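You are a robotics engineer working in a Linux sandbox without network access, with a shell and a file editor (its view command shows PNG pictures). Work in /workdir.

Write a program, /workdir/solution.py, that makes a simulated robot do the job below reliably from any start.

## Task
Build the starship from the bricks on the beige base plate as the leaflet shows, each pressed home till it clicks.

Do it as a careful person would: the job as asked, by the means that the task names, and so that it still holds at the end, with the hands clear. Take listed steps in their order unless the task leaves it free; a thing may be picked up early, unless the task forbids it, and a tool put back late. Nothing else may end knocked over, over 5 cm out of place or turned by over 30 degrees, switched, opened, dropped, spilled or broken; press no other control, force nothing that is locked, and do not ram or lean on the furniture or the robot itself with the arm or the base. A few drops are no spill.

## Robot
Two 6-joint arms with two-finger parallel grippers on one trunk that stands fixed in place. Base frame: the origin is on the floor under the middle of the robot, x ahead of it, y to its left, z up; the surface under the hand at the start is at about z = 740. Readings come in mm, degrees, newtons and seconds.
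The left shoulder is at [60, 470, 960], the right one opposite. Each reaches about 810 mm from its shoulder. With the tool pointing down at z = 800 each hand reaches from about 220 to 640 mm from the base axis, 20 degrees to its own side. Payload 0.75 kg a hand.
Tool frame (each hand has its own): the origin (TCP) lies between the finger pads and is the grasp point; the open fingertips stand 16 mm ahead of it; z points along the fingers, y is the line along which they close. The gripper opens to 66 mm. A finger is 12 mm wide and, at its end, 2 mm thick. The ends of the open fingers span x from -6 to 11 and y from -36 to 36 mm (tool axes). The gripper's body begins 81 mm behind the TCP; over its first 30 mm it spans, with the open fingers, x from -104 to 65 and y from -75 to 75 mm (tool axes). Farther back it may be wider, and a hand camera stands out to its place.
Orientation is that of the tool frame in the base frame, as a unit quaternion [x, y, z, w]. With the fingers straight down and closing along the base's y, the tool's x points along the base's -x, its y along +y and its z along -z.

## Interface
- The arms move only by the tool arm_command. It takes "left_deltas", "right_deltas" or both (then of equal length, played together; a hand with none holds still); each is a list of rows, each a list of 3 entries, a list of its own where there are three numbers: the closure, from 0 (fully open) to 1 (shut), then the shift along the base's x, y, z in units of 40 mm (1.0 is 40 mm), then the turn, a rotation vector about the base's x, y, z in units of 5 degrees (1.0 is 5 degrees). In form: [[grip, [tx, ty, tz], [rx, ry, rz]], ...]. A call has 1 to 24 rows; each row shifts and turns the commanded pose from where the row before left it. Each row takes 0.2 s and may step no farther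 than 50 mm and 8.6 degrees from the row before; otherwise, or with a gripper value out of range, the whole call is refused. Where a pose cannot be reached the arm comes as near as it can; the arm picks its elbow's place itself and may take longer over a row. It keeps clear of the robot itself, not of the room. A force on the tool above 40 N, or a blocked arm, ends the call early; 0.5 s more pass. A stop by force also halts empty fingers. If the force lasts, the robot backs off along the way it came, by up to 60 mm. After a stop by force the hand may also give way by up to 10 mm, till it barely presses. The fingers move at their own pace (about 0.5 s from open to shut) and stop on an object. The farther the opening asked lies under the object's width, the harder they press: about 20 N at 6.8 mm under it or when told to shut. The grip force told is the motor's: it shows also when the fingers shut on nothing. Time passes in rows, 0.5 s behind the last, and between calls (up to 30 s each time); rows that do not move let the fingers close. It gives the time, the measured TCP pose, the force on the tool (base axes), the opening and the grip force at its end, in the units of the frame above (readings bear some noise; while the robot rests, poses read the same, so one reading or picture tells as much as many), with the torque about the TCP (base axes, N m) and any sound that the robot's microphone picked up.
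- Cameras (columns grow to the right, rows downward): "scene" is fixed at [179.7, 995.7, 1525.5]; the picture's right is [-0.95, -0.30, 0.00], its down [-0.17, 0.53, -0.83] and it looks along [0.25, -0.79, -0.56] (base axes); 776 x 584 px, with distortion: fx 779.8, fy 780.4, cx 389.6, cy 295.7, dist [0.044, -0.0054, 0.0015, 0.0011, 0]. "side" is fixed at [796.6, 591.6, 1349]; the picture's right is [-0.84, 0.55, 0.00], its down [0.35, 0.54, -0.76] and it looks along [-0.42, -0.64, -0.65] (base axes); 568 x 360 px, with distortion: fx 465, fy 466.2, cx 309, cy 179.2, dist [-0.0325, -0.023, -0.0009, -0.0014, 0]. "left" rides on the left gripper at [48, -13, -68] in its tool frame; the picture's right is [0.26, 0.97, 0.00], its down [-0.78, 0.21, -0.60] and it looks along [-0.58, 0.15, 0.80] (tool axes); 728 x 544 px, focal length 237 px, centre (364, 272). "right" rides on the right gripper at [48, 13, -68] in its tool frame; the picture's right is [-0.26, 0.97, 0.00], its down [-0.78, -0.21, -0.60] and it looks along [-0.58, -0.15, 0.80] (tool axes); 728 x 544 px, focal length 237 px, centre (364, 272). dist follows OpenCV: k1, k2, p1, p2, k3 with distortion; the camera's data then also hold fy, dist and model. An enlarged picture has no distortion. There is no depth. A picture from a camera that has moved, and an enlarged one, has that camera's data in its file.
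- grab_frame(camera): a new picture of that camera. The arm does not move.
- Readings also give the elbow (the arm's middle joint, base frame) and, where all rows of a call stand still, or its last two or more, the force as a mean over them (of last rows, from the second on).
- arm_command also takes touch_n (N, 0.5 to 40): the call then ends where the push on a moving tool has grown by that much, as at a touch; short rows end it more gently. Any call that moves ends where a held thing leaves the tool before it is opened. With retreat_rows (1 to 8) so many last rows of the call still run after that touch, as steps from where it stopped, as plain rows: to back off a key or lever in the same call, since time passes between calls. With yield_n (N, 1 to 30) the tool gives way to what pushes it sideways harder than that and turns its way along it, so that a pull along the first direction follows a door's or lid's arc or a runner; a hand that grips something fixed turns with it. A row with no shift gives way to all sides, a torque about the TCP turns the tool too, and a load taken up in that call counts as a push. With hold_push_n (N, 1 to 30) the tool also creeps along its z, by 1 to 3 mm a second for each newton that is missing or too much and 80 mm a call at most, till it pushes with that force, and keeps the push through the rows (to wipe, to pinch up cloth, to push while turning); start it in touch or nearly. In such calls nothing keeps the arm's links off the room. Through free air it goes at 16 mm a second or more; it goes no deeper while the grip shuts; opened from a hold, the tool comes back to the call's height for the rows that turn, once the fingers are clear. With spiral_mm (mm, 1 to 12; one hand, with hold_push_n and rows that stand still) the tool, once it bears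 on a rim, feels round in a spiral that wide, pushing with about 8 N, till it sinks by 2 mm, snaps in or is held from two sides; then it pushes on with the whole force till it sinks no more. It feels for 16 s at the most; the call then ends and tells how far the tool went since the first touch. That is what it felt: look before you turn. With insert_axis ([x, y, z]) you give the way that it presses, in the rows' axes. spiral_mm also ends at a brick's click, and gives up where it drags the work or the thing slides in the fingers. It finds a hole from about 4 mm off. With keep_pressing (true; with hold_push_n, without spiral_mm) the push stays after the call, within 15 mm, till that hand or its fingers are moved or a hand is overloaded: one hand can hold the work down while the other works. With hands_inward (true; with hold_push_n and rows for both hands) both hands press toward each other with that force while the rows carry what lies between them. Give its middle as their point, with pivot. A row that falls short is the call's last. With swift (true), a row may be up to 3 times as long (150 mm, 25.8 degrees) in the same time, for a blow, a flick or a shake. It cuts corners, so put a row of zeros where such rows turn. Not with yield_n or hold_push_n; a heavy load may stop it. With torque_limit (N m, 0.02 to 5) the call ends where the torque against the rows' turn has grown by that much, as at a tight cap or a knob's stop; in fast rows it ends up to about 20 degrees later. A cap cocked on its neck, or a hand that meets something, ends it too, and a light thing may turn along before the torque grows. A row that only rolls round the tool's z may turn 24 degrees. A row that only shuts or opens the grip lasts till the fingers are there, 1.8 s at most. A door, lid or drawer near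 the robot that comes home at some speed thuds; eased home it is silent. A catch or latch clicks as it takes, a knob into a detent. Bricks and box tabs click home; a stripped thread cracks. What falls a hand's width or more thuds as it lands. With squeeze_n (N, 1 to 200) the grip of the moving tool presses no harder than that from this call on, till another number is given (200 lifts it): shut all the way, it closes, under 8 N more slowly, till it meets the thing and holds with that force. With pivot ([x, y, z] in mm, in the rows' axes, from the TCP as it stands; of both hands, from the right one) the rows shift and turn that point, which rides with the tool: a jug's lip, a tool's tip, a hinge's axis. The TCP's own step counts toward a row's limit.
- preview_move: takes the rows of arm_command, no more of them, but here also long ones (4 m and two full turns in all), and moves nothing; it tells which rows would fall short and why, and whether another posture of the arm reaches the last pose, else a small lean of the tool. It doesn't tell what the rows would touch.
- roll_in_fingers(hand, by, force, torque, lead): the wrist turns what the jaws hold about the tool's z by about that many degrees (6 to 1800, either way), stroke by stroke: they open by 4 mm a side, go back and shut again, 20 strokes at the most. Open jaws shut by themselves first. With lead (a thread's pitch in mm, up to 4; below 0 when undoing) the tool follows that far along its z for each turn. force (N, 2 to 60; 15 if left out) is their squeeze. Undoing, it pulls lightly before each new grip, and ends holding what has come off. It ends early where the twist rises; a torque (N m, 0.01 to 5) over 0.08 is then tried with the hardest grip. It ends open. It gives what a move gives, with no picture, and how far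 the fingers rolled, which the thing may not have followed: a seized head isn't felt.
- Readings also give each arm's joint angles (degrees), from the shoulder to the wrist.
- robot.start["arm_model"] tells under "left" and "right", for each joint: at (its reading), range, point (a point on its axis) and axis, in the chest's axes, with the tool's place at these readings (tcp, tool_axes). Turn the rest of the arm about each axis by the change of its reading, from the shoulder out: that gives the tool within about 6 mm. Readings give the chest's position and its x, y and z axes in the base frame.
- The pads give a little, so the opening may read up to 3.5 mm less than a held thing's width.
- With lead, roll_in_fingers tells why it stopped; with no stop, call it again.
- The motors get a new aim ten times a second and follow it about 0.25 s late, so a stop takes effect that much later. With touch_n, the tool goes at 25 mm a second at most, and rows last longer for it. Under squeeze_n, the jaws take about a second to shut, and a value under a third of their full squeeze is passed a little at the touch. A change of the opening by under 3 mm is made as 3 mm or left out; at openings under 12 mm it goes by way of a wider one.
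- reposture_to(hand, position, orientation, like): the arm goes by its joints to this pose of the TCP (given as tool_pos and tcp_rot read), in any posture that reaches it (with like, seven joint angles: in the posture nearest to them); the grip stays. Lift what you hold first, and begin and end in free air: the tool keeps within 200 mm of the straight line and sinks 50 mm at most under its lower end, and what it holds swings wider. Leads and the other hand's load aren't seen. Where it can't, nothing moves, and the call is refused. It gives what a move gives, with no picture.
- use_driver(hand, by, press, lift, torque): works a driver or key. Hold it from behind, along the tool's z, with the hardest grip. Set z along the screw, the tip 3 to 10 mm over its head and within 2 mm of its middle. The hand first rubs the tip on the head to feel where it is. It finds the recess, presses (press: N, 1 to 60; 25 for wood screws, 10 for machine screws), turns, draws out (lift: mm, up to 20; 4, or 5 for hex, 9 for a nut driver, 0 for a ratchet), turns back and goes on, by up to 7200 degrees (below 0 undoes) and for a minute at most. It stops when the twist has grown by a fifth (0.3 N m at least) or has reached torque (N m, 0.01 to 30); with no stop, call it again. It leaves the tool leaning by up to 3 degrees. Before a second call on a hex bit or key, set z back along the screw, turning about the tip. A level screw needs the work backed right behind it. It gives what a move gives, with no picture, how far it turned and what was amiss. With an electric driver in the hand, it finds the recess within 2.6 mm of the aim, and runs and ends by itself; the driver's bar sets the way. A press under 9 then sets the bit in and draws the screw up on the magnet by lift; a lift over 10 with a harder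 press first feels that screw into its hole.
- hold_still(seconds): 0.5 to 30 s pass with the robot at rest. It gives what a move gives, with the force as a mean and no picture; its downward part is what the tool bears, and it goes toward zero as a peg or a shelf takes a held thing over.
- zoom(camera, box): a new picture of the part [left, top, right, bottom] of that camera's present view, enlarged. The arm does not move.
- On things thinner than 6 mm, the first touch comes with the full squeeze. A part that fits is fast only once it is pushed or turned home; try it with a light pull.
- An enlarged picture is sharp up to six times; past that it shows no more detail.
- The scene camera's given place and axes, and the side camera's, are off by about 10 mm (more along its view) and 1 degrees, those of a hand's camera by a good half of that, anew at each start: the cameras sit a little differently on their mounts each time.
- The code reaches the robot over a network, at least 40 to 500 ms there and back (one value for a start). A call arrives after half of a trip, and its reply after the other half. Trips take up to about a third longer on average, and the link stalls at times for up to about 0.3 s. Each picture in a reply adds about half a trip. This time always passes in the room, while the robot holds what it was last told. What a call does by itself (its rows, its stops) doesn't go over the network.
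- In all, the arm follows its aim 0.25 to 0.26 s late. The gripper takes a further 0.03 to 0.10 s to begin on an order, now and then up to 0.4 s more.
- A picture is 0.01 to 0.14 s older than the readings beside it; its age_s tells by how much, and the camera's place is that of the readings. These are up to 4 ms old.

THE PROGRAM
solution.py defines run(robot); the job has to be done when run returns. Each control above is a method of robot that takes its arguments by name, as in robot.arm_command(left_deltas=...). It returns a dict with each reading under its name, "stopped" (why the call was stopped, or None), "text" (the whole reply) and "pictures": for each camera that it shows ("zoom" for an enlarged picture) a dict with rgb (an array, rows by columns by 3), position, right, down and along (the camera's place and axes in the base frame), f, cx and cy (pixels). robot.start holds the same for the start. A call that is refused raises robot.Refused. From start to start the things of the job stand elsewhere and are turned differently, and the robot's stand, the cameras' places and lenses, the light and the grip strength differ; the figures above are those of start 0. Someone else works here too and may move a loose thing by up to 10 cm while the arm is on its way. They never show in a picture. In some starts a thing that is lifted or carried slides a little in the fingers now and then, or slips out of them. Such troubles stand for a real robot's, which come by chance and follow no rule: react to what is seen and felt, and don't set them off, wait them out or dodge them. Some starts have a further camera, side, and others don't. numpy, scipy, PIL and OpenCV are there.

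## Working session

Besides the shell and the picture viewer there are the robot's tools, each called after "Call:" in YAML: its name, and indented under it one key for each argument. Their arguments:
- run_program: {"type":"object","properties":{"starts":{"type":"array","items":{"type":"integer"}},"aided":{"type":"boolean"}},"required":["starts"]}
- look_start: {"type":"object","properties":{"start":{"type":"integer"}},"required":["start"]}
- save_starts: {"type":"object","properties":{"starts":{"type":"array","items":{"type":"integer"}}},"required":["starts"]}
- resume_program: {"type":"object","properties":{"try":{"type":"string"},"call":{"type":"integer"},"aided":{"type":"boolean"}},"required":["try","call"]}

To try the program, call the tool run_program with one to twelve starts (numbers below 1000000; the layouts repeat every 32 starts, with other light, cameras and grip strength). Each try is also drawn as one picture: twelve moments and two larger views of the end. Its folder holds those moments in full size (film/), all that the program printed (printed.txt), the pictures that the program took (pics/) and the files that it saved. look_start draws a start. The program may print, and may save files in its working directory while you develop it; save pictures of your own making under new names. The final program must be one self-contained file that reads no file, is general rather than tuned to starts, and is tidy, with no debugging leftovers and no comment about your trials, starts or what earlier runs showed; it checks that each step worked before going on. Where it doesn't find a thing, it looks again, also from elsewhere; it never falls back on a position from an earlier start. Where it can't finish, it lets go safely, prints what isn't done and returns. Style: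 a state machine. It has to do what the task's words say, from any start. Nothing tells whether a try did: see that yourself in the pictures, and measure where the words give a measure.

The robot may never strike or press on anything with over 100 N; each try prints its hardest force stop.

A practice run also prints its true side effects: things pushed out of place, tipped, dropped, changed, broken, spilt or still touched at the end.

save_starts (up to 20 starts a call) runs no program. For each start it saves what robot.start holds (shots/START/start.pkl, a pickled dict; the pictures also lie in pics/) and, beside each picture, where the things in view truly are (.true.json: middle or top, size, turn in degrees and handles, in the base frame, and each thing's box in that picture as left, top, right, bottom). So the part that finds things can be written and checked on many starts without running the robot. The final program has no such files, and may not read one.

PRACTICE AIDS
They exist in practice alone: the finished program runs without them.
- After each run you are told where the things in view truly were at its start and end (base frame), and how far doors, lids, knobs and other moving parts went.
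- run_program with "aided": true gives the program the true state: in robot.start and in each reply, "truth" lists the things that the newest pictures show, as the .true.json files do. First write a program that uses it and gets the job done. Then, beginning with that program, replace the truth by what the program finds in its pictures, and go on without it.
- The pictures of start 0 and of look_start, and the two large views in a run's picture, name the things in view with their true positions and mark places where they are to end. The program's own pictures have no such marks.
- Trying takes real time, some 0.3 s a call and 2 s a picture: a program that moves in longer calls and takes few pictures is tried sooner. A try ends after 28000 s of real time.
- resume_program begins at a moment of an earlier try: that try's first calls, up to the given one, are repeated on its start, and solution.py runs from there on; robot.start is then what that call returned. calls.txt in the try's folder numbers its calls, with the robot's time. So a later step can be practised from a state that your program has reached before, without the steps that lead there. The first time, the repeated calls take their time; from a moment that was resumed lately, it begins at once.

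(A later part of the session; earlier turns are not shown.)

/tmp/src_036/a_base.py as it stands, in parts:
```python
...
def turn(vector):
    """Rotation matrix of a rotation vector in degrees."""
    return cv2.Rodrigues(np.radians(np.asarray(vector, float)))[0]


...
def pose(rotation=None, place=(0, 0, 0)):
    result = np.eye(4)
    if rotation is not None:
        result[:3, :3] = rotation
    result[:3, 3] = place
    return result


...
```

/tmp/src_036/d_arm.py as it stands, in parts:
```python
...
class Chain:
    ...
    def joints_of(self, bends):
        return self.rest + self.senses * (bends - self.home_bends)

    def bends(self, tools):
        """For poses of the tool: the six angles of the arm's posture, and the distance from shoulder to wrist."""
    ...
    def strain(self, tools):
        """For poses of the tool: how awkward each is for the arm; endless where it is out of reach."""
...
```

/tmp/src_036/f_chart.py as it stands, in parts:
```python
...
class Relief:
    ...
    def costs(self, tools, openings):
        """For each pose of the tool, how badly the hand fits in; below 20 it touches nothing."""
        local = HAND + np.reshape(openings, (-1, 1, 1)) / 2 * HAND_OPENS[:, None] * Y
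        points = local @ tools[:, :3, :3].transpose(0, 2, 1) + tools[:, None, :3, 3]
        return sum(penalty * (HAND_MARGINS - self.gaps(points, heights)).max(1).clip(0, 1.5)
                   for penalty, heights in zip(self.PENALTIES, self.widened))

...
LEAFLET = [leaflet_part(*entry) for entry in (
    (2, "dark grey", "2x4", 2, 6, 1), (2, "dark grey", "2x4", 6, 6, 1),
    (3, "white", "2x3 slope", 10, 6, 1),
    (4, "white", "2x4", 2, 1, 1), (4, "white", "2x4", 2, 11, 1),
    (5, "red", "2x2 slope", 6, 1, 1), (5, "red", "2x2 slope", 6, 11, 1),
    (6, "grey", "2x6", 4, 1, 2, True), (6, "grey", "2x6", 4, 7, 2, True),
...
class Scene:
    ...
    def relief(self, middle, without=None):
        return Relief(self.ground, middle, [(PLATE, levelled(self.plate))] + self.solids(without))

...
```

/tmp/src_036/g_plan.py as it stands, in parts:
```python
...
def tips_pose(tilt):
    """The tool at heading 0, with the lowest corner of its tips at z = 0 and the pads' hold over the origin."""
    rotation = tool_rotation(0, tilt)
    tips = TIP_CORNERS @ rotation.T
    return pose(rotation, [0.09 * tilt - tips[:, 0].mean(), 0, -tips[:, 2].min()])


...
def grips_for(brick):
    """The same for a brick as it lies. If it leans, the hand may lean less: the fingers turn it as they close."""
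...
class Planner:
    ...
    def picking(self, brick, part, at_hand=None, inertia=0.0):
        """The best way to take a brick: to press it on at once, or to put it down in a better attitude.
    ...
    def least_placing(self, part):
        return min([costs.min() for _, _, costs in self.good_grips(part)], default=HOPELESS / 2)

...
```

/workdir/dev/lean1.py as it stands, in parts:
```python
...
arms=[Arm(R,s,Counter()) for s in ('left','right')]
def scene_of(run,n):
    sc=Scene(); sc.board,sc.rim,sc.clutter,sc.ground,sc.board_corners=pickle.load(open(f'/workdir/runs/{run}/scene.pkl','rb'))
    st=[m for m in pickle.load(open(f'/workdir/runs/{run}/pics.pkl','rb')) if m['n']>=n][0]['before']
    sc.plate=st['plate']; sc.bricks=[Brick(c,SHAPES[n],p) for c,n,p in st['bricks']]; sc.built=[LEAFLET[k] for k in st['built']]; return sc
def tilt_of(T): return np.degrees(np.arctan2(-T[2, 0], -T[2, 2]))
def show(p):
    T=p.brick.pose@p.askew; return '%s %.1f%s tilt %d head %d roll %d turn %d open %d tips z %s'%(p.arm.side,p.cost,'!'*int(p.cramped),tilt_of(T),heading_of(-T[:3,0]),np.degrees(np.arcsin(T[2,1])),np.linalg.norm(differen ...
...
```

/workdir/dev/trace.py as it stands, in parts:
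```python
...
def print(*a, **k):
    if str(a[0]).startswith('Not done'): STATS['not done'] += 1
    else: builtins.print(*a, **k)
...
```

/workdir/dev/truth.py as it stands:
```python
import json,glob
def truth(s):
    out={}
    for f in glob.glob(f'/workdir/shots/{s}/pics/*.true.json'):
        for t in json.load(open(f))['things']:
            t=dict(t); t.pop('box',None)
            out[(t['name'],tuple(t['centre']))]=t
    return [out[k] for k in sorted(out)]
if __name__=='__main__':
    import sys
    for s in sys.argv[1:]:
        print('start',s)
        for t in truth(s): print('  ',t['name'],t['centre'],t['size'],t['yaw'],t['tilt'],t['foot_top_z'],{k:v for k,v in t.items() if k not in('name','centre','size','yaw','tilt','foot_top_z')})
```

```bash
cd /workdir; cat src/d_arm.py; cat dev/lean1.py | head -40
```

```text
# ---------------------------------------------------------------------------
# The arms
# ---------------------------------------------------------------------------

FULL_OPENING = 66.0
TIP = 16.0                  # the fingers end this far ahead of the TCP
TIP_X = (-2.17, 7.82)       # and span this part of the tool's x
TIP_CORNERS = np.array([[x, 0, TIP] for x in TIP_X])
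TIPS = TIP_CORNERS.mean(0)
MAX_STRETCH = 590.0         # from shoulder to wrist
STIFFNESS = np.array([1.6, 4.6, 4.0, 0.6, 1.5, 0.5])        # of each joint, N m a degree
JITTER = np.array([0.09, 0.17, 0.22, 0.13, 0.22, 0.2])      # degrees by which a joint that moves misses
DRIFT = np.array([0.03, 0.02, 0.1, 0.07, 0.15, 0.1])        # and by which one that should stand moves


def finger_corners(opening, side, length=38.0):
    """The wedge at the end of one finger, in the tool frame: four corners at the tip, then four farther back."""
    return np.array([(x, side * (opening / 2 + y), TIP - back)
                     for back in (0.0, length)
                     for x in (TIP_X[0] - 0.358 * back, TIP_X[1] + 0.195 * back)
                     for y in (0.099 * back, 1.61 + 0.45 * back)])


def finger_outline(opening, side):
    """A finger with those of its edges that the hand camera sees."""
    corners = finger_corners(opening, side)
    finger = Solid(corners)
    finger.rows = []
    for a, b, part in ((0, 2, 1.0), (2, 3, 1.0), (0, 4, 1.0), (3, 7, 1.0), (2, 6, 0.6)):
        finger.add_line(corners[a], corners[a] + part * (corners[b] - corners[a]), X, X)
    finger.gather()
    return finger


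def hand_points():
    """Points on the underside of the shut hand, in the tool frame, and which way each moves as it opens."""
    rows = []
    for side, back in itertools.product((-1, 1), (0, 2, 4, 6.5, 9, 12, 16, 21, 27, 34, 42, 52, 65, 80)):
        corners = finger_corners(0.0, side, back)[4:]
        rows += [(*point, side) for point in np.linspace(corners[:2], corners[2:], 5).reshape(-1, 3)]
    body = itertools.product(np.linspace(-104, 65, 7), np.linspace(-75, 75, 7), [-81])
    camera = itertools.product([66], np.linspace(-38, 38, 7), [-55])
    spur = itertools.product([-135], np.linspace(-30, 30, 5), [-100, -140])
    rows += [(*point, 0) for point in (*body, *camera, *spur)]
    return np.array(rows)[:, :3], np.array(rows)[:, 3]


HAND, HAND_OPENS = hand_points()
HAND_MARGINS = np.where(HAND[:, 2] > -30, 0.9, 8.0)           # the room that each point needs below it
BULGES = np.array([(x, side * y, z) for side in (-1, 1)       # the robot keeps these points of the hand
                   for x, y, z in ((16, 5, 13), (2, 43, -45), (24, 41, -78), (-135, 30, -100))])
TRUNK_EDGE = np.array([208.0, 832.0])                         # ahead of or above this edge (x, z) of its body


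def excess(value, free, limit, spare=0.0):
    """A cost that is 0 up to 'free', grows to 1 at the limit, soars over a spare share beyond it, and then is endless."""
    share = np.maximum((value - free) / (limit - free), 0)
    return np.where(share > 1 + spare, np.inf, share ** 2 + 20 * np.maximum(share - 1, 0))


class Dropped(Exception):
    """The fingers have lost what they held."""


class Chain:
    """The kinematics of one arm."""
    MOVING = [0, 1, 3, 4, 5, 6]

    def __init__(self, start, side):
        model, chest = start["arm_model"][side], pose(np.transpose(start["chest axes"]), start["chest position"])
        self.rest, self.range = (np.array(model[key])[self.MOVING] for key in ("at", "range"))
        self.points = apply(chest, model["point"])[self.MOVING]
        self.axes = unit(np.array(model["axis"])[self.MOVING] @ chest[:3, :3].T)
        self.home = chest @ pose(Rotation.from_matrix(np.transpose(model["tool_axes"])).as_matrix(), model["tcp"])
        self.shoulder = self.points[1]
        self.wrist = apply(inverse(self.home), self.points[4])
        self.upper, self.fore = np.linalg.norm(self.points[[2, 4]] - self.points[[1, 2]], axis=1)
        self.home_bends = self.bends(self.home)[0]
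        self.senses = np.sign([self.bends(self.tool(self.rest + step))[0] - self.home_bends for step in np.eye(6)]).diagonal()

    def forward(self, joints):
        """The tool's pose, and its step (mm, degrees) for a degree of each joint."""
        moved, axes, points = np.eye(4), [], []
        for axis, point, angle in zip(self.axes, self.points, joints - self.rest):
            axes.append(moved[:3, :3] @ axis)
            points.append(apply(moved, point))
            rotation = turn(axis * angle)
            moved = moved @ pose(rotation, point - rotation @ point)
        tool = moved @ self.home
        return tool, np.c_[np.radians(np.cross(axes, tool[:3, 3] - points)), axes].T

    def tool(self, joints):
        return self.forward(joints)[0]

    def solve(self, target, seed=None):
        """Joint angles for a pose of the tool."""
        joints = self.joints_of(self.bends(target)[0]) if seed is None else np.array(seed, float)
        for _ in range(30):
            tool, rates = self.forward(joints)
            error = difference(target, tool)
            if np.abs(error).max() < 1e-3:
                break
            step = np.linalg.solve(rates.T @ rates + 1e-4 * np.eye(6), rates.T @ error)
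            joints += step * min(1.0, 15 / np.abs(step).max())
        return joints

    def joints_of(self, bends):
        return self.rest + self.senses * (bends - self.home_bends)

    def bends(self, tools):
        """For poses of the tool: the six angles of the arm's posture, and the distance from shoulder to wrist."""
        reach = tools[..., :3, :3] @ self.wrist + tools[..., :3, 3] - self.shoulder
        stretch, out, left = np.linalg.norm(reach, axis=-1), unit(reach), unit(np.cross(Z, reach))
        at_shoulder, at_wrist = (np.arccos(((a * a + stretch ** 2 - b * b) / (2 * a * stretch)).clip(-1, 0.99))
                                 for a, b in ((self.upper, self.fore), (self.fore, self.upper)))
        forearm = np.cos(at_wrist)[..., None] * out - np.sin(at_wrist)[..., None] * np.cross(out, left)
        hinge = unit(np.cross(forearm, tools[..., :3, 2]))
        angles = (np.arctan2(out[..., 1], out[..., 0]), np.arcsin(out[..., 2]) + at_shoulder, at_shoulder + at_wrist,
                  np.arctan2(dot(hinge, np.cross(forearm, left)), dot(hinge, left)),
                  np.arccos(dot(forearm, tools[..., :3, 2]).clip(-1, 1)),
                  np.arctan2(dot(hinge, tools[..., :3, 0]), dot(hinge, tools[..., :3, 1])))
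        return np.degrees(np.stack(angles, -1)), stretch

    def strain(self, tools):
        """For poses of the tool: how awkward each is for the arm; endless where it is out of reach."""
        angles, stretch = self.bends(tools)
        twist, bend, roll = np.abs(np.moveaxis(angles[..., 3:], -1, 0))
        beyond = (np.abs(self.joints_of(angles) - self.range.mean(1)) - np.ptp(self.range, axis=1) / 2).max(-1)
        gap = (tools[..., [0, 2], :3] @ BULGES.T + (tools[..., [0, 2], 3] - TRUNK_EDGE)[..., None]).max(-2).min(-1)
        return (2.5 * excess(stretch, 550, MAX_STRETCH, 0.2) + 4 * excess(-stretch, -330, -190)
                + 4 * excess(beyond, -20, -6, 0.3) + 4 * excess(twist, 25, 105) + 4 * excess(-bend, -35, -15, 0.3)
                + 3 * excess(roll, 30, 150) + 5 * excess(-gap, -40, -16))

    def bearing(self, point):
        return heading_of(point[:2] - self.shoulder[:2])


class Slack:
    """How far each joint trails its aim: a sag, and a band of friction to either side of it."""
    PRIOR = np.array([[0, -1.1, -0.6, 0, 0, 0], [0.1, 0.85, 0.35, 0.15, 0.2, 0.15]]).T

    def __init__(self):
        self.state = self.PRIOR.copy()
        self.spread = np.array([np.diag([s * s, 0.1 * s * s]) for s in self.state[:, 1]])

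    def lead(self, directions):
        return self.state[:, 0] + self.state[:, 1] * directions

    def learn(self, directions, trail, travel):
        """Takes in how far the joints trail after they were asked to go in these directions."""
        self.spread[:, 0, 0] += self.PRIOR[:, 1] ** 2 * min(0.002 + 0.003 * travel, 0.2)
        for k in np.flatnonzero(directions):
            row = np.array([1.0, directions[k]])
            gain = self.spread[k] @ row / (row @ self.spread[k] @ row + JITTER[k] ** 2)
            self.state[k] += gain * np.clip(trail[k] - row @ self.state[k], -0.7, 0.7)
            self.spread[k] -= np.outer(gain, row @ self.spread[k])
        self.state[:, 1] = self.state[:, 1].clip(0.3 * self.PRIOR[:, 1], 2 * self.PRIOR[:, 1])


def camera_pose(data):
    axes = np.transpose([data["right"], data["down"], data["along"]])
    return pose(Rotation.from_matrix(axes).as_matrix(), data["position"])


class Arm:
    """One arm with its hand and camera. Poses are true ones: the readings, corrected by the calibration."""

    def __init__(self, robot, side, sounds):
        self.robot, self.side, self.sounds = robot, side, sounds
        self.sign = 1 if side == "left" else -1
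        self.chain, self.slack = Chain(robot.start, side), Slack()
        self.offsets, self.grip, self.loaded = np.zeros(6), 0.0, False
        self.note(robot.start)
        self.aim, self.aim_guessed = self.joints.copy(), False
        lens = robot.start["pictures"][side]
        self.told_mount = inverse(self.chain.tool(self.joints)) @ camera_pose(lens)
        self.mount = self.told_mount.copy()
        self.lens = Picture(lens["rgb"], lens["f"], (lens["cx"], lens["cy"]), None)

    def note(self, reply):
        """Takes over the readings of a reply."""
        self.reply = reply
        joints = np.array(self.reading("joint angles"))[Chain.MOVING]
        tool, rates = self.chain.forward(joints)
        told = pose(Rotation.from_quat(self.reading("tcp_rot")).as_matrix(), self.reading("tool_pos"))
        self.joints = joints + np.linalg.solve(rates.T @ rates + np.eye(6), rates.T @ difference(told, tool))
        self.opening = self.reading("grip_width")
        self.sounds.update({sound: str(reply.get("heard")).count(sound) for sound in ("click", "pop")})

    def reading(self, name):
        return self.reply[f"{self.side}_{name}"]

    @property
    def tool(self):
        return self.chain.tool(self.joints + self.offsets)

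    def joints_for(self, target, seed=None):
        return self.chain.solve(target, None if seed is None else seed + self.offsets) - self.offsets

    def set_opening(self, opening):
        self.grip = float(np.clip(1 - opening / FULL_OPENING, 0, 1))

    def send(self, steps, **options):
        """Plays steps (mm, degrees) as rows. Tells whether all of them ran."""
        rows = [[self.grip, (step[:3] / 40).tolist(), (step[3:] / 5).tolist()] for step in np.array(steps, float)]
        for first in range(0, len(rows), 24):
            self.note(self.robot.arm_command(**{f"{self.side}_deltas": rows[first:first + 24]}, **options))
            cut_short = self.reply["stopped"] or "out of reach" in self.reply["text"]
            if cut_short:
                self.aim, self.aim_guessed = self.joints + self.slack.lead(0), True
            if self.loaded and self.opening < 5:
                self.loaded = False
                raise Dropped
            if cut_short:
                return False
        return True

    def play(self, aims, pause=0, **options):
        """Leads the joints' aims through these angles, one row each."""
        tools = [self.chain.tool(aim) for aim in (self.aim, *aims)]
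        steps = []
        for a, b in zip(tools, tools[1:]):
            step = difference(b, a)
            count = int(max(np.linalg.norm(step[:3]) / 48, np.linalg.norm(step[3:]) / 8.4)) + 1
            steps += [step / count] * count
        self.aim = aims[-1]
        self.aim_guessed |= self.chain.bends(np.array(tools[1:]))[1].max() > MAX_STRETCH - 3
        return self.send(steps + [np.zeros(6)] * pause, **options)

    def follow(self, path, learn=True, pause=2, **options):
        """Takes the joints along a path, with each aim leading by its joint's slack."""
        start = self.joints
        directions = np.sign(np.diff([start, *path], axis=0).round(2))
        done = self.play(path + self.slack.lead(directions), pause, **options)
        if done and learn and not self.aim_guessed:
            trail = self.aim - self.joints
            self.aim_guessed = np.abs(trail - self.slack.lead(directions[-1])).max() > 1.9
            self.slack.learn(directions[-1], trail, np.abs(self.joints - start)[1:5].sum())
        return done

    def glide(self, target, **options):
        return self.glide_through([target], **options)

    def glide_through(self, targets, stride=20.0, **options):
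        """Goes straight from one target to the next."""
        path = [self.joints]
        for start, target in zip([self.tool, *targets], targets):
            step = difference(target, start)
            count = int(max(np.linalg.norm(step[:3]) / stride, np.linalg.norm(step[3:]) / 6)) + 1
            for k in range(1, count + 1):
                path.append(self.joints_for(nudged(start, step * k / count), path[-1]))
        return self.follow(np.array(path[1:]), **options)

    def travel(self, target, ceiling, load=(), clearance=20.0):
        """Goes to the target up and over what lies between; ceiling gives the height of that at some places."""
        if self.aim_guessed:
            self.glide(shifted(self.tool, Z * max(ceiling(self.tool[None, :3, 3])[0] + 50 - self.tool[2, 3], 5)), learn=False)
            self.swing(shifted(self.tool, Z * 5))
        start, last = self.tool, self.joints_for(target)
        step = difference(target, start)
        count = int(max(np.linalg.norm(step[:3]) / (28 if self.loaded else 40), np.abs(last - self.joints).max() / 7)) + 2
        points, path = np.vstack([HAND, *load]), []
        heights = np.linspace(*(apply(end, TIPS)[2] for end in (start, target)), count + 1)
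        for joints, height in zip(np.linspace(self.joints, last, count + 1), heights):
            tool = self.chain.tool(joints + self.offsets)
            at = apply(tool, points)
            lift = max(height - apply(tool, TIPS)[2], (ceiling(at) + clearance - at[:, 2]).max())
            path.append(self.joints_for(shifted(tool, Z * lift), joints))
        return self.follow(np.array([path[0], *path, path[-1], last]))

    def rates_at(self, point):
        """The step of a point of the tool (given in the tool frame) for a degree of each joint."""
        tool, rates = self.chain.forward(self.joints + self.offsets)
        rates[:3] += np.radians(np.cross(rates[3:].T, tool[:3, :3] @ point)).T
        return rates

    def miss(self, target, point):
        """The step that is left for that point to the target."""
        return difference(target @ pose(None, point), self.tool @ pose(None, point))

    def trim(self, target, point, tolerances, **options):
        """One small correction, by those joints whose move gains more than their jitter costs."""
        rates, error = self.rates_at(point) / np.c_[tolerances], self.miss(target, point) / tolerances
        best = np.inf, None
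        for chosen in itertools.product((False, True), repeat=6):
            used = rates * chosen
            change = np.linalg.solve(used.T @ used + 0.05 * np.eye(6), used.T @ error)
            cost = np.square(error - used @ change).sum() + np.square(rates * np.where(chosen, JITTER, DRIFT)).sum()
            if any(chosen) and cost < best[0]:
                best = cost, change
        return self.follow(np.array([self.joints + best[1]]), pause=1, **options)

    def settle(self, target, point, tolerances, rounds=8, **options):
        """Corrects the pose till the point is within the tolerances (mm and degrees, base axes)."""
        for _ in range(rounds):
            if np.linalg.norm(self.miss(target, point) / tolerances) < 1:
                return True
            if not self.trim(target, point, tolerances, **options):
                break
        return np.linalg.norm(self.miss(target, point) / tolerances) < 1

    def loading(self, force, point):
        """By how much the aims have to lead for a point of the tool to bear down with that force (N)."""
        return -force * np.degrees(self.rates_at(point)[2]) / 1000 / STIFFNESS

    def push(self, force, point, rows=1, pause=2):
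        """Bears down with the point on what it touches."""
        aim = self.joints + self.slack.lead(0) + self.loading(force, point)
        return self.play(np.linspace(self.aim, aim, rows + 1)[1:], pause)

    def slide(self, point, shift):
        """Moves a point that rests on something a few mm sideways. The shoulder's turn and the wrist do that in
        short steps, while friction holds the weight of the arm; after each step the point is set down again."""
        change, down = np.zeros(6), np.sign(self.loading(1, point)) * (0, 1, 0, 0, 0, 0)
        change[[0, 4]] = np.linalg.solve(self.rates_at(point)[:2, [0, 4]], shift[:2])
        count, aims = int(np.linalg.norm(shift) / 1.8) + 1, []
        for share in np.arange(1, count + 1) / count:
            aim = self.joints + share * change + self.slack.lead(np.sign(change))
            aims += [aim - 0.25 * down] * 3 + [aim + down * self.slack.state[:, 1] + self.loading(1.5, point)] * 2
        return self.play(np.array(aims), 1)

    def turn_about(self, point, turns):
        """Turns about the point through these rotation vectors, bearing down as before."""
        start, aims = self.chain.tool(self.aim) @ pose(None, point), [self.aim]
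        for vector in turns:
            aims.append(self.chain.solve(nudged(start, np.r_[0, 0, 0, vector]) @ pose(None, -point), aims[-1]))
        return self.play(np.array(aims[1:]))

    def wiggle(self, point, swing, rest=0):
        """Turns to and fro about the point by a rotation vector, and ends turned by another."""
        return self.turn_about(point, np.outer((0.6, 1, 0, -1, -0.6, 0.2, 0, 0), swing) + rest)

    def swing(self, target):
        """Goes to the target by the joints, through free air."""
        joints = self.joints_for(target)
        aim = joints + self.slack.lead(np.sign(joints - self.joints))
        self.slack.learn(np.zeros(6), None, np.abs(joints - self.joints)[1:5].sum())
        tool = self.chain.tool(aim)
        try:
            self.note(self.robot.reposture_to(
                hand=self.side, position=tool[:3, 3].tolist(),
                orientation=Rotation.from_matrix(tool[:3, :3]).as_quat().tolist(), like=np.insert(aim, 2, 0.0).tolist()))
            self.aim, self.aim_guessed = aim, False
        except self.robot.Refused:
            self.glide(target)

    def move_fingers(self, opening, **options):
        self.set_opening(opening)
        return self.send([np.zeros(6)] * 2, **options)

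    def look(self, points):
        """An enlarged picture of the part of the hand camera's view that holds the points."""
        self.lens.camera = self.tool @ self.mount
        size = self.lens.size
        pixels = self.lens.project(points).clip(0, size)
        part = np.clip((np.ptp(pixels, axis=0) / size).max(), 1 / 6, 1)
        corner = np.clip((pixels.min(0) + pixels.max(0) - part * size) / 2, 0, size * (1 - part))
        return self.zoom([*corner, *(corner + part * size)])

    def zoom(self, box):
        reply = self.robot.zoom(camera=self.side, box=[int(b) for b in box])
        data = reply["pictures"]["zoom"]
        self.note({**self.reply, "heard": None, **reply})
        picture = Picture(brightened(data["rgb"]), data["f"], (data["cx"] - 0.5, data["cy"] - 0.5), self.tool @ self.mount)
        return picture.without([apply(self.tool, finger_corners(self.opening, side, 65.0)) for side in (-1, 1)], 0.5)

    def fingers(self, margin=0.5):
        """The fingers, as things that block the view."""
        return [(Solid(finger_corners(self.opening, side, 45.0), spacing=99), self.tool, margin) for side in (-1, 1)]

    def calibrate_camera(self):
        """Finds the camera's true place on the hand from a picture of the fingers. Tells whether it did."""
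        self.move_fingers(48.0)
        picture = self.look(apply(self.tool, box_corners((-15, -42, -8), (25, 42, 30))))
        picture = Picture(picture.rgb, picture.focal, picture.centre, self.told_mount)
        parts = [(finger_outline(self.opening, side), np.eye(4)) for side in (-1, 1)]
        points, tangents, weights, _, _ = visible_edges(picture, parts, np.eye(4))
        near_tip = points[:, 2] > 0
        maps, guesses = EdgeMaps(picture, 5, 150), []
        middle, sight = np.array([3.0, 0, 10]), unit([3.0, 0, 10] - picture.eye)
        for depth in np.arange(-21, 22, 3.0):
            score, shift = maps.best_shift(points[near_tip] + depth * sight, tangents[near_tip], weights[near_tip])
            sideways = picture.camera[:3, :2] @ shift / picture.scale_at(middle + depth * sight)
            guesses.append((score, pose(None, depth * sight + sideways)))
        guesses.sort(key=lambda guess: -guess[0])
        fit = max((fit_pose(picture, parts, guess, [8] * 3 + [0.6] * 3, [2.5, 2, 1.5, 1, 0.7, 0.5, 0.4],
                            prior=np.eye(4)) for _, guess in guesses[:4]), key=lambda fit: fit.score)
        if fit.share > 0.7:
            self.mount = inverse(fit.pose) @ self.told_mount
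        return fit.share > 0.7
from env import *
start=pickle.load(open('/workdir/shots/6/start.pkl','rb'))
class R: start=start
arms=[Arm(R,s,Counter()) for s in ('left','right')]
def scene_of(run,n):
    sc=Scene(); sc.board,sc.rim,sc.clutter,sc.ground,sc.board_corners=pickle.load(open(f'/workdir/runs/{run}/scene.pkl','rb'))
    st=[m for m in pickle.load(open(f'/workdir/runs/{run}/pics.pkl','rb')) if m['n']>=n][0]['before']
    sc.plate=st['plate']; sc.bricks=[Brick(c,SHAPES[n],p) for c,n,p in st['bricks']]; sc.built=[LEAFLET[k] for k in st['built']]; return sc
def tilt_of(T): return np.degrees(np.arctan2(-T[2, 0], -T[2, 2]))
def show(p):
    T=p.brick.pose@p.askew; return '%s %.1f%s tilt %d head %d roll %d turn %d open %d tips z %s'%(p.arm.side,p.cost,'!'*int(p.cramped),tilt_of(T),heading_of(-T[:3,0]),np.degrees(np.arcsin(T[2,1])),np.linalg.norm(difference(p.held,p.askew)[3:]),p.opening,[apply(T,finger_corners(p.opening,s)[:4])[:,2].min().round(1) for s in (-1,1)])
if __name__=='__main__':
    sc=scene_of('032_start44',1352); pl=Planner(sc,arms); b=sc.bricks[0]; print(b.pose, sc.board_corners)
    for RAISE in (0,0.03,0.06,0.1):
        t=time.time(); print(RAISE,show(pl.picking(b,LEAFLET[-1])),time.time()-t)
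```

```bash
cd /workdir/dev; cat > /tmp/t1.py <<'E'
import sys; sys.path.insert(0,'/workdir/dev')
from lean1 import *
sc=scene_of('036_start113',1192); pl=Planner(sc,arms)
b=[b for b in sc.bricks if b.colour=='red' and b.shape.name=='2x4'][0]; print(b.pose.round(2), sc.board_corners)
part=[p for p in LEAFLET if p.step==10][0]
print(show(pl.picking(b,part)), pl.least_placing(part))
held, askew, openings, extra = grips_for(b); tools=b.pose@askew
for arm in arms:
    ch=arm.chain; s=ch.strain(tools); angles,stretch=ch.bends(tools)
    print(arm.side,np.isfinite(s).sum(), s.min(), stretch.min(), np.linalg.norm(b.pose[:3,3]-ch.shoulder))
    J=ch.joints_of(angles); beyond=(np.abs(J-ch.range.mean(1))-np.ptp(ch.range,axis=1)/2)
    k=np.argsort(np.maximum(stretch-590,0)+np.maximum(beyond.max(1)+6,0)*2+np.maximum(15-np.abs(angles[:,4]),0)*2+np.maximum(np.abs(angles[:,3])-105,0))[:6]
    for i in k: print(J[i].round(), stretch[i].round(), beyond[i].round(), tilt_of(tools[i]).round(), extra[i].round(1), s[i])
print(ch.range)
E
python3 /tmp/t1.py; cd ..; ls runs | grep -E "start(17|49|81|113)$"; for r in $(ls runs | grep -E "start(17|49|81)$"); do python3 dev/summ.py $r | grep "red 2x4" | cut -c1-150; done
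```

```text
[[  0.81  -0.59   0.   641.05]
 [  0.59   0.81  -0.    29.04]
 [ -0.     0.     1.   753.8 ]
 [  0.     0.     0.     1.  ]] [[ 394.86 -425.42  749.  ]
 [ 417.21  213.16  749.  ]
 [ 663.27 -434.81  749.  ]
 [ 685.62  203.77  749.  ]]
left inf tilt -35 head 36 roll 0 turn 0 open 24 tips z [np.float64(751.2), np.float64(751.2)] 0.9983268049662616
left 0 inf 580.3666299510079 757.8978307434273
[ 33.  68.  45.  42.  25. -53.] 580.0 [-142.   -2.  -43. -133. -101. -122.] 50.0 1.3 inf
[ 33.  69.  44.  42.  25. -53.] 581.0 [-142.   -1.  -42. -133. -101. -122.] 50.0 2.3 inf
[ 33.  69.  43.  41.  25. -52.] 582.0 [-142.   -1.  -41. -134. -101. -123.] 50.0 1.0 inf
[ 33.  69.  43.  41.  25. -52.] 582.0 [-142.   -1.  -41. -134. -101. -123.] 50.0 2.0 inf
[ 33.  70.  42.  40.  26. -51.] 584.0 [-142.   -0.  -40. -135. -100. -124.] 50.0 1.3 inf
[ 33.  70.  42.  40.  26. -51.] 584.0 [-142.   -0.  -40. -135. -100. -124.] 50.0 2.3 inf
right 0 inf 602.0744613297354 793.3319784581088
[ 42.  77.  27. -10.  26.  13.] 602.0 [-133.    7.  -25. -165. -100. -162.] 50.0 1.3 inf
[ 42.  77.  27. -10.  26.  13.] 602.0 [-133.    7.  -25. -165. -100. -162.] 50.0 2.3 inf
[ 38.  77.  27.  22.  28. -28.] 605.0 [-137.    7.  -25. -153.  -98. -147.] 50.0 4.4 inf
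[ 38.  77.  27.  22.  28. -28.] 605.0 [-137.    7.  -25. -153.  -98. -147.] 50.0 5.4 inf
[ 42.  77.  27. -10.  26.  13.] 607.0 [-133.    7.  -25. -165. -100. -162.] 50.0 0.7 inf
[ 42.  77.  27. -10.  26.  13.] 607.0 [-133.    7.  -25. -165. -100. -162.] 50.0 1.7 inf
[[-175.  175.]
 [-104.   70.]
 [   2.  178.]
 [-175.  175.]
 [-105.  126.]
 [-175.  175.]]
006_start17
021_start17
033_start17
036_start113Traceback (most recent call last):
  File "/workdir/dev/summ.py", line 33, in <module>
    run=f.split('/')[-1]; w=re.findall(r'hold True.* w \S+ (\S+)','\n'.join(lines(run))); print('==',run,'grip',w[:1]); print('\n'.join(summary(run)))
                                                                            ~~~~~^^^^^
  File "/workdir/dev/summ.py", line 3, in lines
    def lines(run): return [l.rstrip() for l in open('/workdir/runs/%s/log.txt'%run)]
                                                ~~~~^^^^^^^^^^^^^^^^^^^^^^^^^^^^^^^^
FileNotFoundError: [Errno 2] No such file or directory: '/workdir/runs/006_start17/log.txt'
```

```bash
cd /workdir/dev; cat > /tmp/t2.py <<'E'
import sys; sys.path.insert(0,'/workdir/dev')
from lean1 import *
sc=scene_of('036_start113',1192); pl=Planner(sc,arms)
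b=[b for b in sc.bricks if b.colour=='red' and b.shape.name=='2x4'][0]
ch=arms[0].chain; print(ch.shoulder, ch.wrist, ch.upper, ch.fore)
rel=sc.relief(b.pose[:3,3],b)
for head in (-54,-45,-37):
  for h,off in ((3.8,0),(6.5,0),(3.8,-4),(6.5,-4)):
    row=[]
    for tilt in (35,40,45,50,55,60,65):
        T=pose(turn(Z*head),(641,29,749+h))@pose(None,(off,0,0))@tips_pose(tilt)
        a,s=ch.bends(T); J=ch.joints_of(a); row.append('%d:J2 %.1f s%d b%d r%.0f'%(tilt,J[1],s,a[4],rel.costs(T[None],41)[0]))
    print(head,h,off,' | '.join(row))
E
python3 /tmp/t2.py; ls /workdir/shots | tr '\n' ' '; cat /workdir/truth.py | head -30
```

```text
[ 60.  469.8 960. ] [  -0.05   -0.04 -199.73] 305.83709716121757 299.99674998239567
-54 3.8 0 35:J2 73.1 s617 b47 r0 | 40:J2 74.2 s604 b41 r0 | 45:J2 71.6 s592 b33 r0 | 50:J2 69.1 s582 b25 r55 | 55:J2 67.9 s573 b20 r55 | 60:J2 67.7 s567 b19 r55 | 65:J2 68.3 s562 b21 r55
-54 6.5 0 35:J2 72.8 s617 b47 r0 | 40:J2 73.9 s604 b42 r0 | 45:J2 71.3 s592 b33 r0 | 50:J2 68.7 s582 b25 r16 | 55:J2 67.6 s573 b20 r55 | 60:J2 67.4 s566 b19 r55 | 65:J2 67.9 s561 b21 r55
-54 3.8 -4 35:J2 73.1 s613 b47 r0 | 40:J2 74.2 s600 b41 r0 | 45:J2 70.1 s588 b31 r0 | 50:J2 67.9 s578 b24 r55 | 55:J2 66.9 s570 b20 r55 | 60:J2 66.8 s563 b19 r55 | 65:J2 67.5 s558 b21 r55
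-54 6.5 -4 35:J2 72.8 s613 b47 r0 | 40:J2 73.9 s600 b42 r0 | 45:J2 69.8 s588 b31 r0 | 50:J2 67.5 s578 b24 r16 | 55:J2 66.6 s569 b20 r55 | 60:J2 66.5 s562 b19 r55 | 65:J2 67.1 s558 b21 r55
-45 3.8 0 35:J2 73.1 s612 b45 r0 | 40:J2 73.8 s599 b38 r0 | 45:J2 69.2 s586 b26 r0 | 50:J2 67.0 s575 b17 r55 | 55:J2 66.0 s566 b10 r55 | 60:J2 65.9 s559 b9 r55 | 65:J2 66.5 s553 b13 r55
-45 6.5 0 35:J2 72.8 s612 b45 r0 | 40:J2 73.4 s598 b38 r0 | 45:J2 68.9 s586 b26 r0 | 50:J2 66.7 s575 b17 r16 | 55:J2 65.7 s566 b10 r55 | 60:J2 65.5 s558 b9 r55 | 65:J2 66.1 s553 b13 r55
-45 3.8 -4 35:J2 73.1 s608 b45 r0 | 40:J2 71.6 s595 b36 r0 | 45:J2 67.8 s582 b25 r0 | 50:J2 65.9 s571 b16 r55 | 55:J2 65.1 s562 b10 r55 | 60:J2 65.0 s555 b9 r55 | 65:J2 65.7 s550 b14 r55
-45 6.5 -4 35:J2 72.8 s608 b45 r0 | 40:J2 71.3 s594 b36 r0 | 45:J2 67.5 s582 b25 r0 | 50:J2 65.6 s571 b16 r16 | 55:J2 64.7 s562 b10 r55 | 60:J2 64.7 s554 b9 r55 | 65:J2 65.3 s549 b14 r55
-37 3.8 0 35:J2 73.1 s611 b44 r0 | 40:J2 72.9 s597 b36 r0 | 45:J2 68.6 s584 b24 r0 | 50:J2 66.5 s573 b14 r55 | 55:J2 65.5 s564 b5 r55 | 60:J2 65.4 s557 b2 r55 | 65:J2 66.0 s551 b11 r55
-37 6.5 0 35:J2 72.8 s611 b44 r0 | 40:J2 72.6 s597 b37 r0 | 45:J2 68.3 s584 b25 r0 | 50:J2 66.1 s573 b15 r16 | 55:J2 65.2 s564 b5 r55 | 60:J2 65.0 s556 b2 r55 | 65:J2 65.6 s551 b10 r55
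-37 3.8 -4 35:J2 73.1 s607 b44 r0 | 40:J2 70.9 s593 b34 r0 | 45:J2 67.3 s580 b23 r0 | 50:J2 65.4 s569 b13 r55 | 55:J2 64.6 s560 b4 r55 | 60:J2 64.6 s553 b3 r55 | 65:J2 65.2 s547 b12 r55
-37 6.5 -4 35:J2 72.8 s607 b44 r0 | 40:J2 70.6 s593 b34 r0 | 45:J2 66.9 s580 b23 r0 | 50:J2 65.1 s569 b13 r16 | 55:J2 64.2 s560 b4 r55 | 60:J2 64.2 s552 b3 r55 | 65:J2 64.8 s547 b11 r55
0 1 10 11 12 13 14 15 16 17 18 19 2 20 21 22 23 24 25 26 27 28 29 3 30 31 4 5 6 7 8 9 import json,glob
def truth(s):
    out={}
    for f in glob.glob(f'shots/{s}/pics/*.true.json'):
        for t in json.load(open(f))['things']:
            t=dict(t); t.pop('box',None)
            out[(t['name'],tuple(t['centre']))]=t
    return [out[k] for k in sorted(out)]
if __name__=='__main__':
    import sys
    for s in sys.argv[1:]:
        print('start',s)
        for t in truth(s): print('  ',t['name'],t['centre'],t['size'],t['yaw'],t['tilt'],t['foot_top_z'],{k:v for k,v in t.items() if k not in('name','centre','size','yaw','tilt','foot_top_z')})
```

```bash
cd /workdir; python3 - <<'E'
import sys; sys.path.insert(0,'/workdir')
from truth import truth
import numpy as np
for s in range(32):
    rows=[]
    for t in truth(s):
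        if 'brick' in t['name'] or 'slope' in t['name']:
            c=np.array(t['centre'],float); d=min(np.linalg.norm(c-np.array([60,sg*470,960])) for sg in (1,-1))
            rows.append((round(d),t['name'],t['centre'],t['yaw']))
    rows.sort(reverse=True); print(s,len(rows),rows[:2])
E
grep -h "id .*red 2x4" runs/0{21,33}_start17/log.txt | head -8 | cut -c1-150; python3 dev/summ.py 033_start17 | grep "red 2x4"; cat runs/036_start113/printed.txt | tail -3 | cut -c1-200
```

```text
0 15 [(731, 'white two-by-three sloped brick', [582.0, -1.0, 755.0], -33.0), (641, 'grey two-by-six brick', [548.0, -109.0, 755.0], -44.0)]
1 15 [(736, 'white two-by-three sloped brick', [599.0, 13.0, 755.0], 11.0), (641, 'black round brick', [555.0, -119.0, 755.0], -3.0)]
2 15 [(735, 'red two-by-two sloped brick', [604.0, -20.0, 755.0], 100.0), (720, 'dark grey two-by-four brick', [665.0, 140.0, 752.0], -56.0)]
3 15 [(673, 'red two-by-four brick', [590.0, 110.0, 755.0], 114.0), (634, 'white two-by-four brick', [583.0, -176.0, 755.0], 133.0)]
4 15 [(662, 'black round brick', [596.0, -139.0, 755.0], 48.0), (655, 'grey two-by-six brick', [526.0, 58.0, 755.0], -174.0)]
5 15 [(599, 'dark grey two-by-four brick', [380.0, 7.0, 755.0], -84.0), (586, 'grey two-by-six brick', [483.0, 120.0, 755.0], 87.0)]
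6 15 [(663, 'red two-by-two sloped brick', [569.0, -98.0, 755.0], 144.0), (578, 'white two-by-four brick', [577.0, -314.0, 755.0], 68.0)]
7 15 [(631, 'dark grey two-by-four brick', [482.0, 48.0, 755.0], -172.0), (587, 'red two-by-two sloped brick', [377.0, -21.0, 755.0], -19.0)]
8 15 [(677, 'grey two-by-six brick', [598.0, -113.0, 755.0], 155.0), (666, 'white two-by-four brick', [533.0, 48.0, 755.0], 9.0)]
9 15 [(697, 'grey two-by-six brick', [594.0, -72.0, 755.0], 136.0), (674, 'grey two-by-six brick', [512.0, 14.0, 755.0], 169.0)]
10 15 [(682, 'dark grey two-by-four brick', [602.0, -111.0, 755.0], 97.0), (617, 'grey two-by-six brick', [483.0, 70.0, 755.0], 87.0)]
11 15 [(715, 'grey two-by-six brick', [625.0, -83.0, 755.0], -37.0), (708, 'white two-by-two sloped brick', [564.0, 17.0, 755.0], 43.0)]
12 15 [(656, 'grey two-by-six brick', [584.0, -133.0, 755.0], 153.0), (625, 'grey two-by-six brick', [494.0, 69.0, 755.0], -25.0)]
13 15 [(736, 'dark grey two-by-four brick', [636.0, 65.0, 746.0], 90.0), (686, 'red two-by-four brick', [554.0, 40.0, 755.0], -175.0)]
14 15 [(716, 'red two-by-two sloped brick', [604.0, 52.0, 755.0], 173.0), (659, 'white two-by-two sloped brick', [621.0, 199.0, 746.0], -4.0)]
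15 15 [(586, 'grey two-by-six brick', [483.0, 120.0, 755.0], 87.0), (570, 'white two-by-four brick', [306.0, -3.0, 746.0], -93.0)]
16 15 [(688, 'red two-by-two sloped brick', [582.0, -72.0, 755.0], -102.0), (642, 'white two-by-three brick', [600.0, -189.0, 755.0], -121.0)]
17 15 [(758, 'red two-by-four brick', [639.0, 25.0, 755.0], 35.0), (732, 'dark grey two-by-four brick', [621.0, -47.0, 755.0], 81.0)]
18 15 [(678, 'dark grey two-by-four brick', [615.0, -138.0, 755.0], 23.0), (635, 'black round brick', [438.0, -3.0, 755.0], -96.0)]
19 15 [(692, 'dark grey two-by-four brick', [568.0, -47.0, 755.0], -95.0), (591, 'dark grey two-by-four brick', [523.0, -166.0, 755.0], 120.0)]
20 15 [(734, 'dark grey two-by-four brick', [608.0, -27.0, 755.0], -43.0), (693, 'grey two-by-six brick', [628.0, -131.0, 755.0], -177.0)]
21 15 [(646, 'grey two-by-six brick', [600.0, 181.0, 755.0], -1.0), (637, 'white two-by-two sloped brick', [619.0, 251.0, 746.0], -166.0)]
22 15 [(661, 'white two-by-two sloped brick', [566.0, 98.0, 755.0], 168.0), (651, 'grey two-by-six brick', [483.0, 20.0, 755.0], 87.0)]
23 15 [(690, 'grey two-by-six brick', [597.0, 89.0, 755.0], -85.0), (686, 'black round brick', [549.0, 35.0, 755.0], 104.0)]
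24 15 [(634, 'dark grey two-by-four brick', [605.0, -218.0, 755.0], 66.0), (624, 'white two-by-two sloped brick', [534.0, 120.0, 755.0], 154.0)]
25 15 [(686, 'white two-by-three sloped brick', [602.0, -103.0, 755.0], -72.0), (669, 'white two-by-four brick', [542.0, -54.0, 755.0], 47.0)]
26 15 [(723, 'dark grey two-by-four brick', [605.0, 42.0, 755.0], -177.0), (648, 'white two-by-two sloped brick', [634.0, 256.0, 748.0], -53.0)]
27 15 [(720, 'dark grey two-by-four brick', [617.0, -64.0, 752.0], -29.0), (670, 'red two-by-four brick', [522.0, 30.0, 755.0], -109.0)]
28 15 [(684, 'grey two-by-six brick', [533.0, 20.0, 755.0], 87.0), (669, 'black round brick', [561.0, 77.0, 755.0], -37.0)]
29 15 [(668, 'white two-by-two sloped brick', [550.0, 65.0, 755.0], -7.0), (664, 'white two-by-four brick', [604.0, -149.0, 755.0], 24.0)]
30 15 [(659, 'dark grey two-by-four brick', [581.0, 123.0, 755.0], -166.0), (603, 'dark grey two-by-four brick', [581.0, -247.0, 755.0], -156.0)]
31 15 [(714, 'red two-by-four brick', [578.0, -23.0, 755.0], 7.0), (672, 'grey two-by-six brick', [498.0, -3.0, 755.0], -44.0)]
[76]    id 76 [645.  27. 754.] red 2x4 0.92 [-3.5  1.7 -0.8] down [-0.  0. -1.] 1.8s
built 14 t=2077 real=4453 grasp=30 missed=0 set_down=12 dropped=4 lost=4 search=6 regrip=0 land=14 hook=33 level=14 press=14 lift_off=0 tug=0 tamp=11 stop=0
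```

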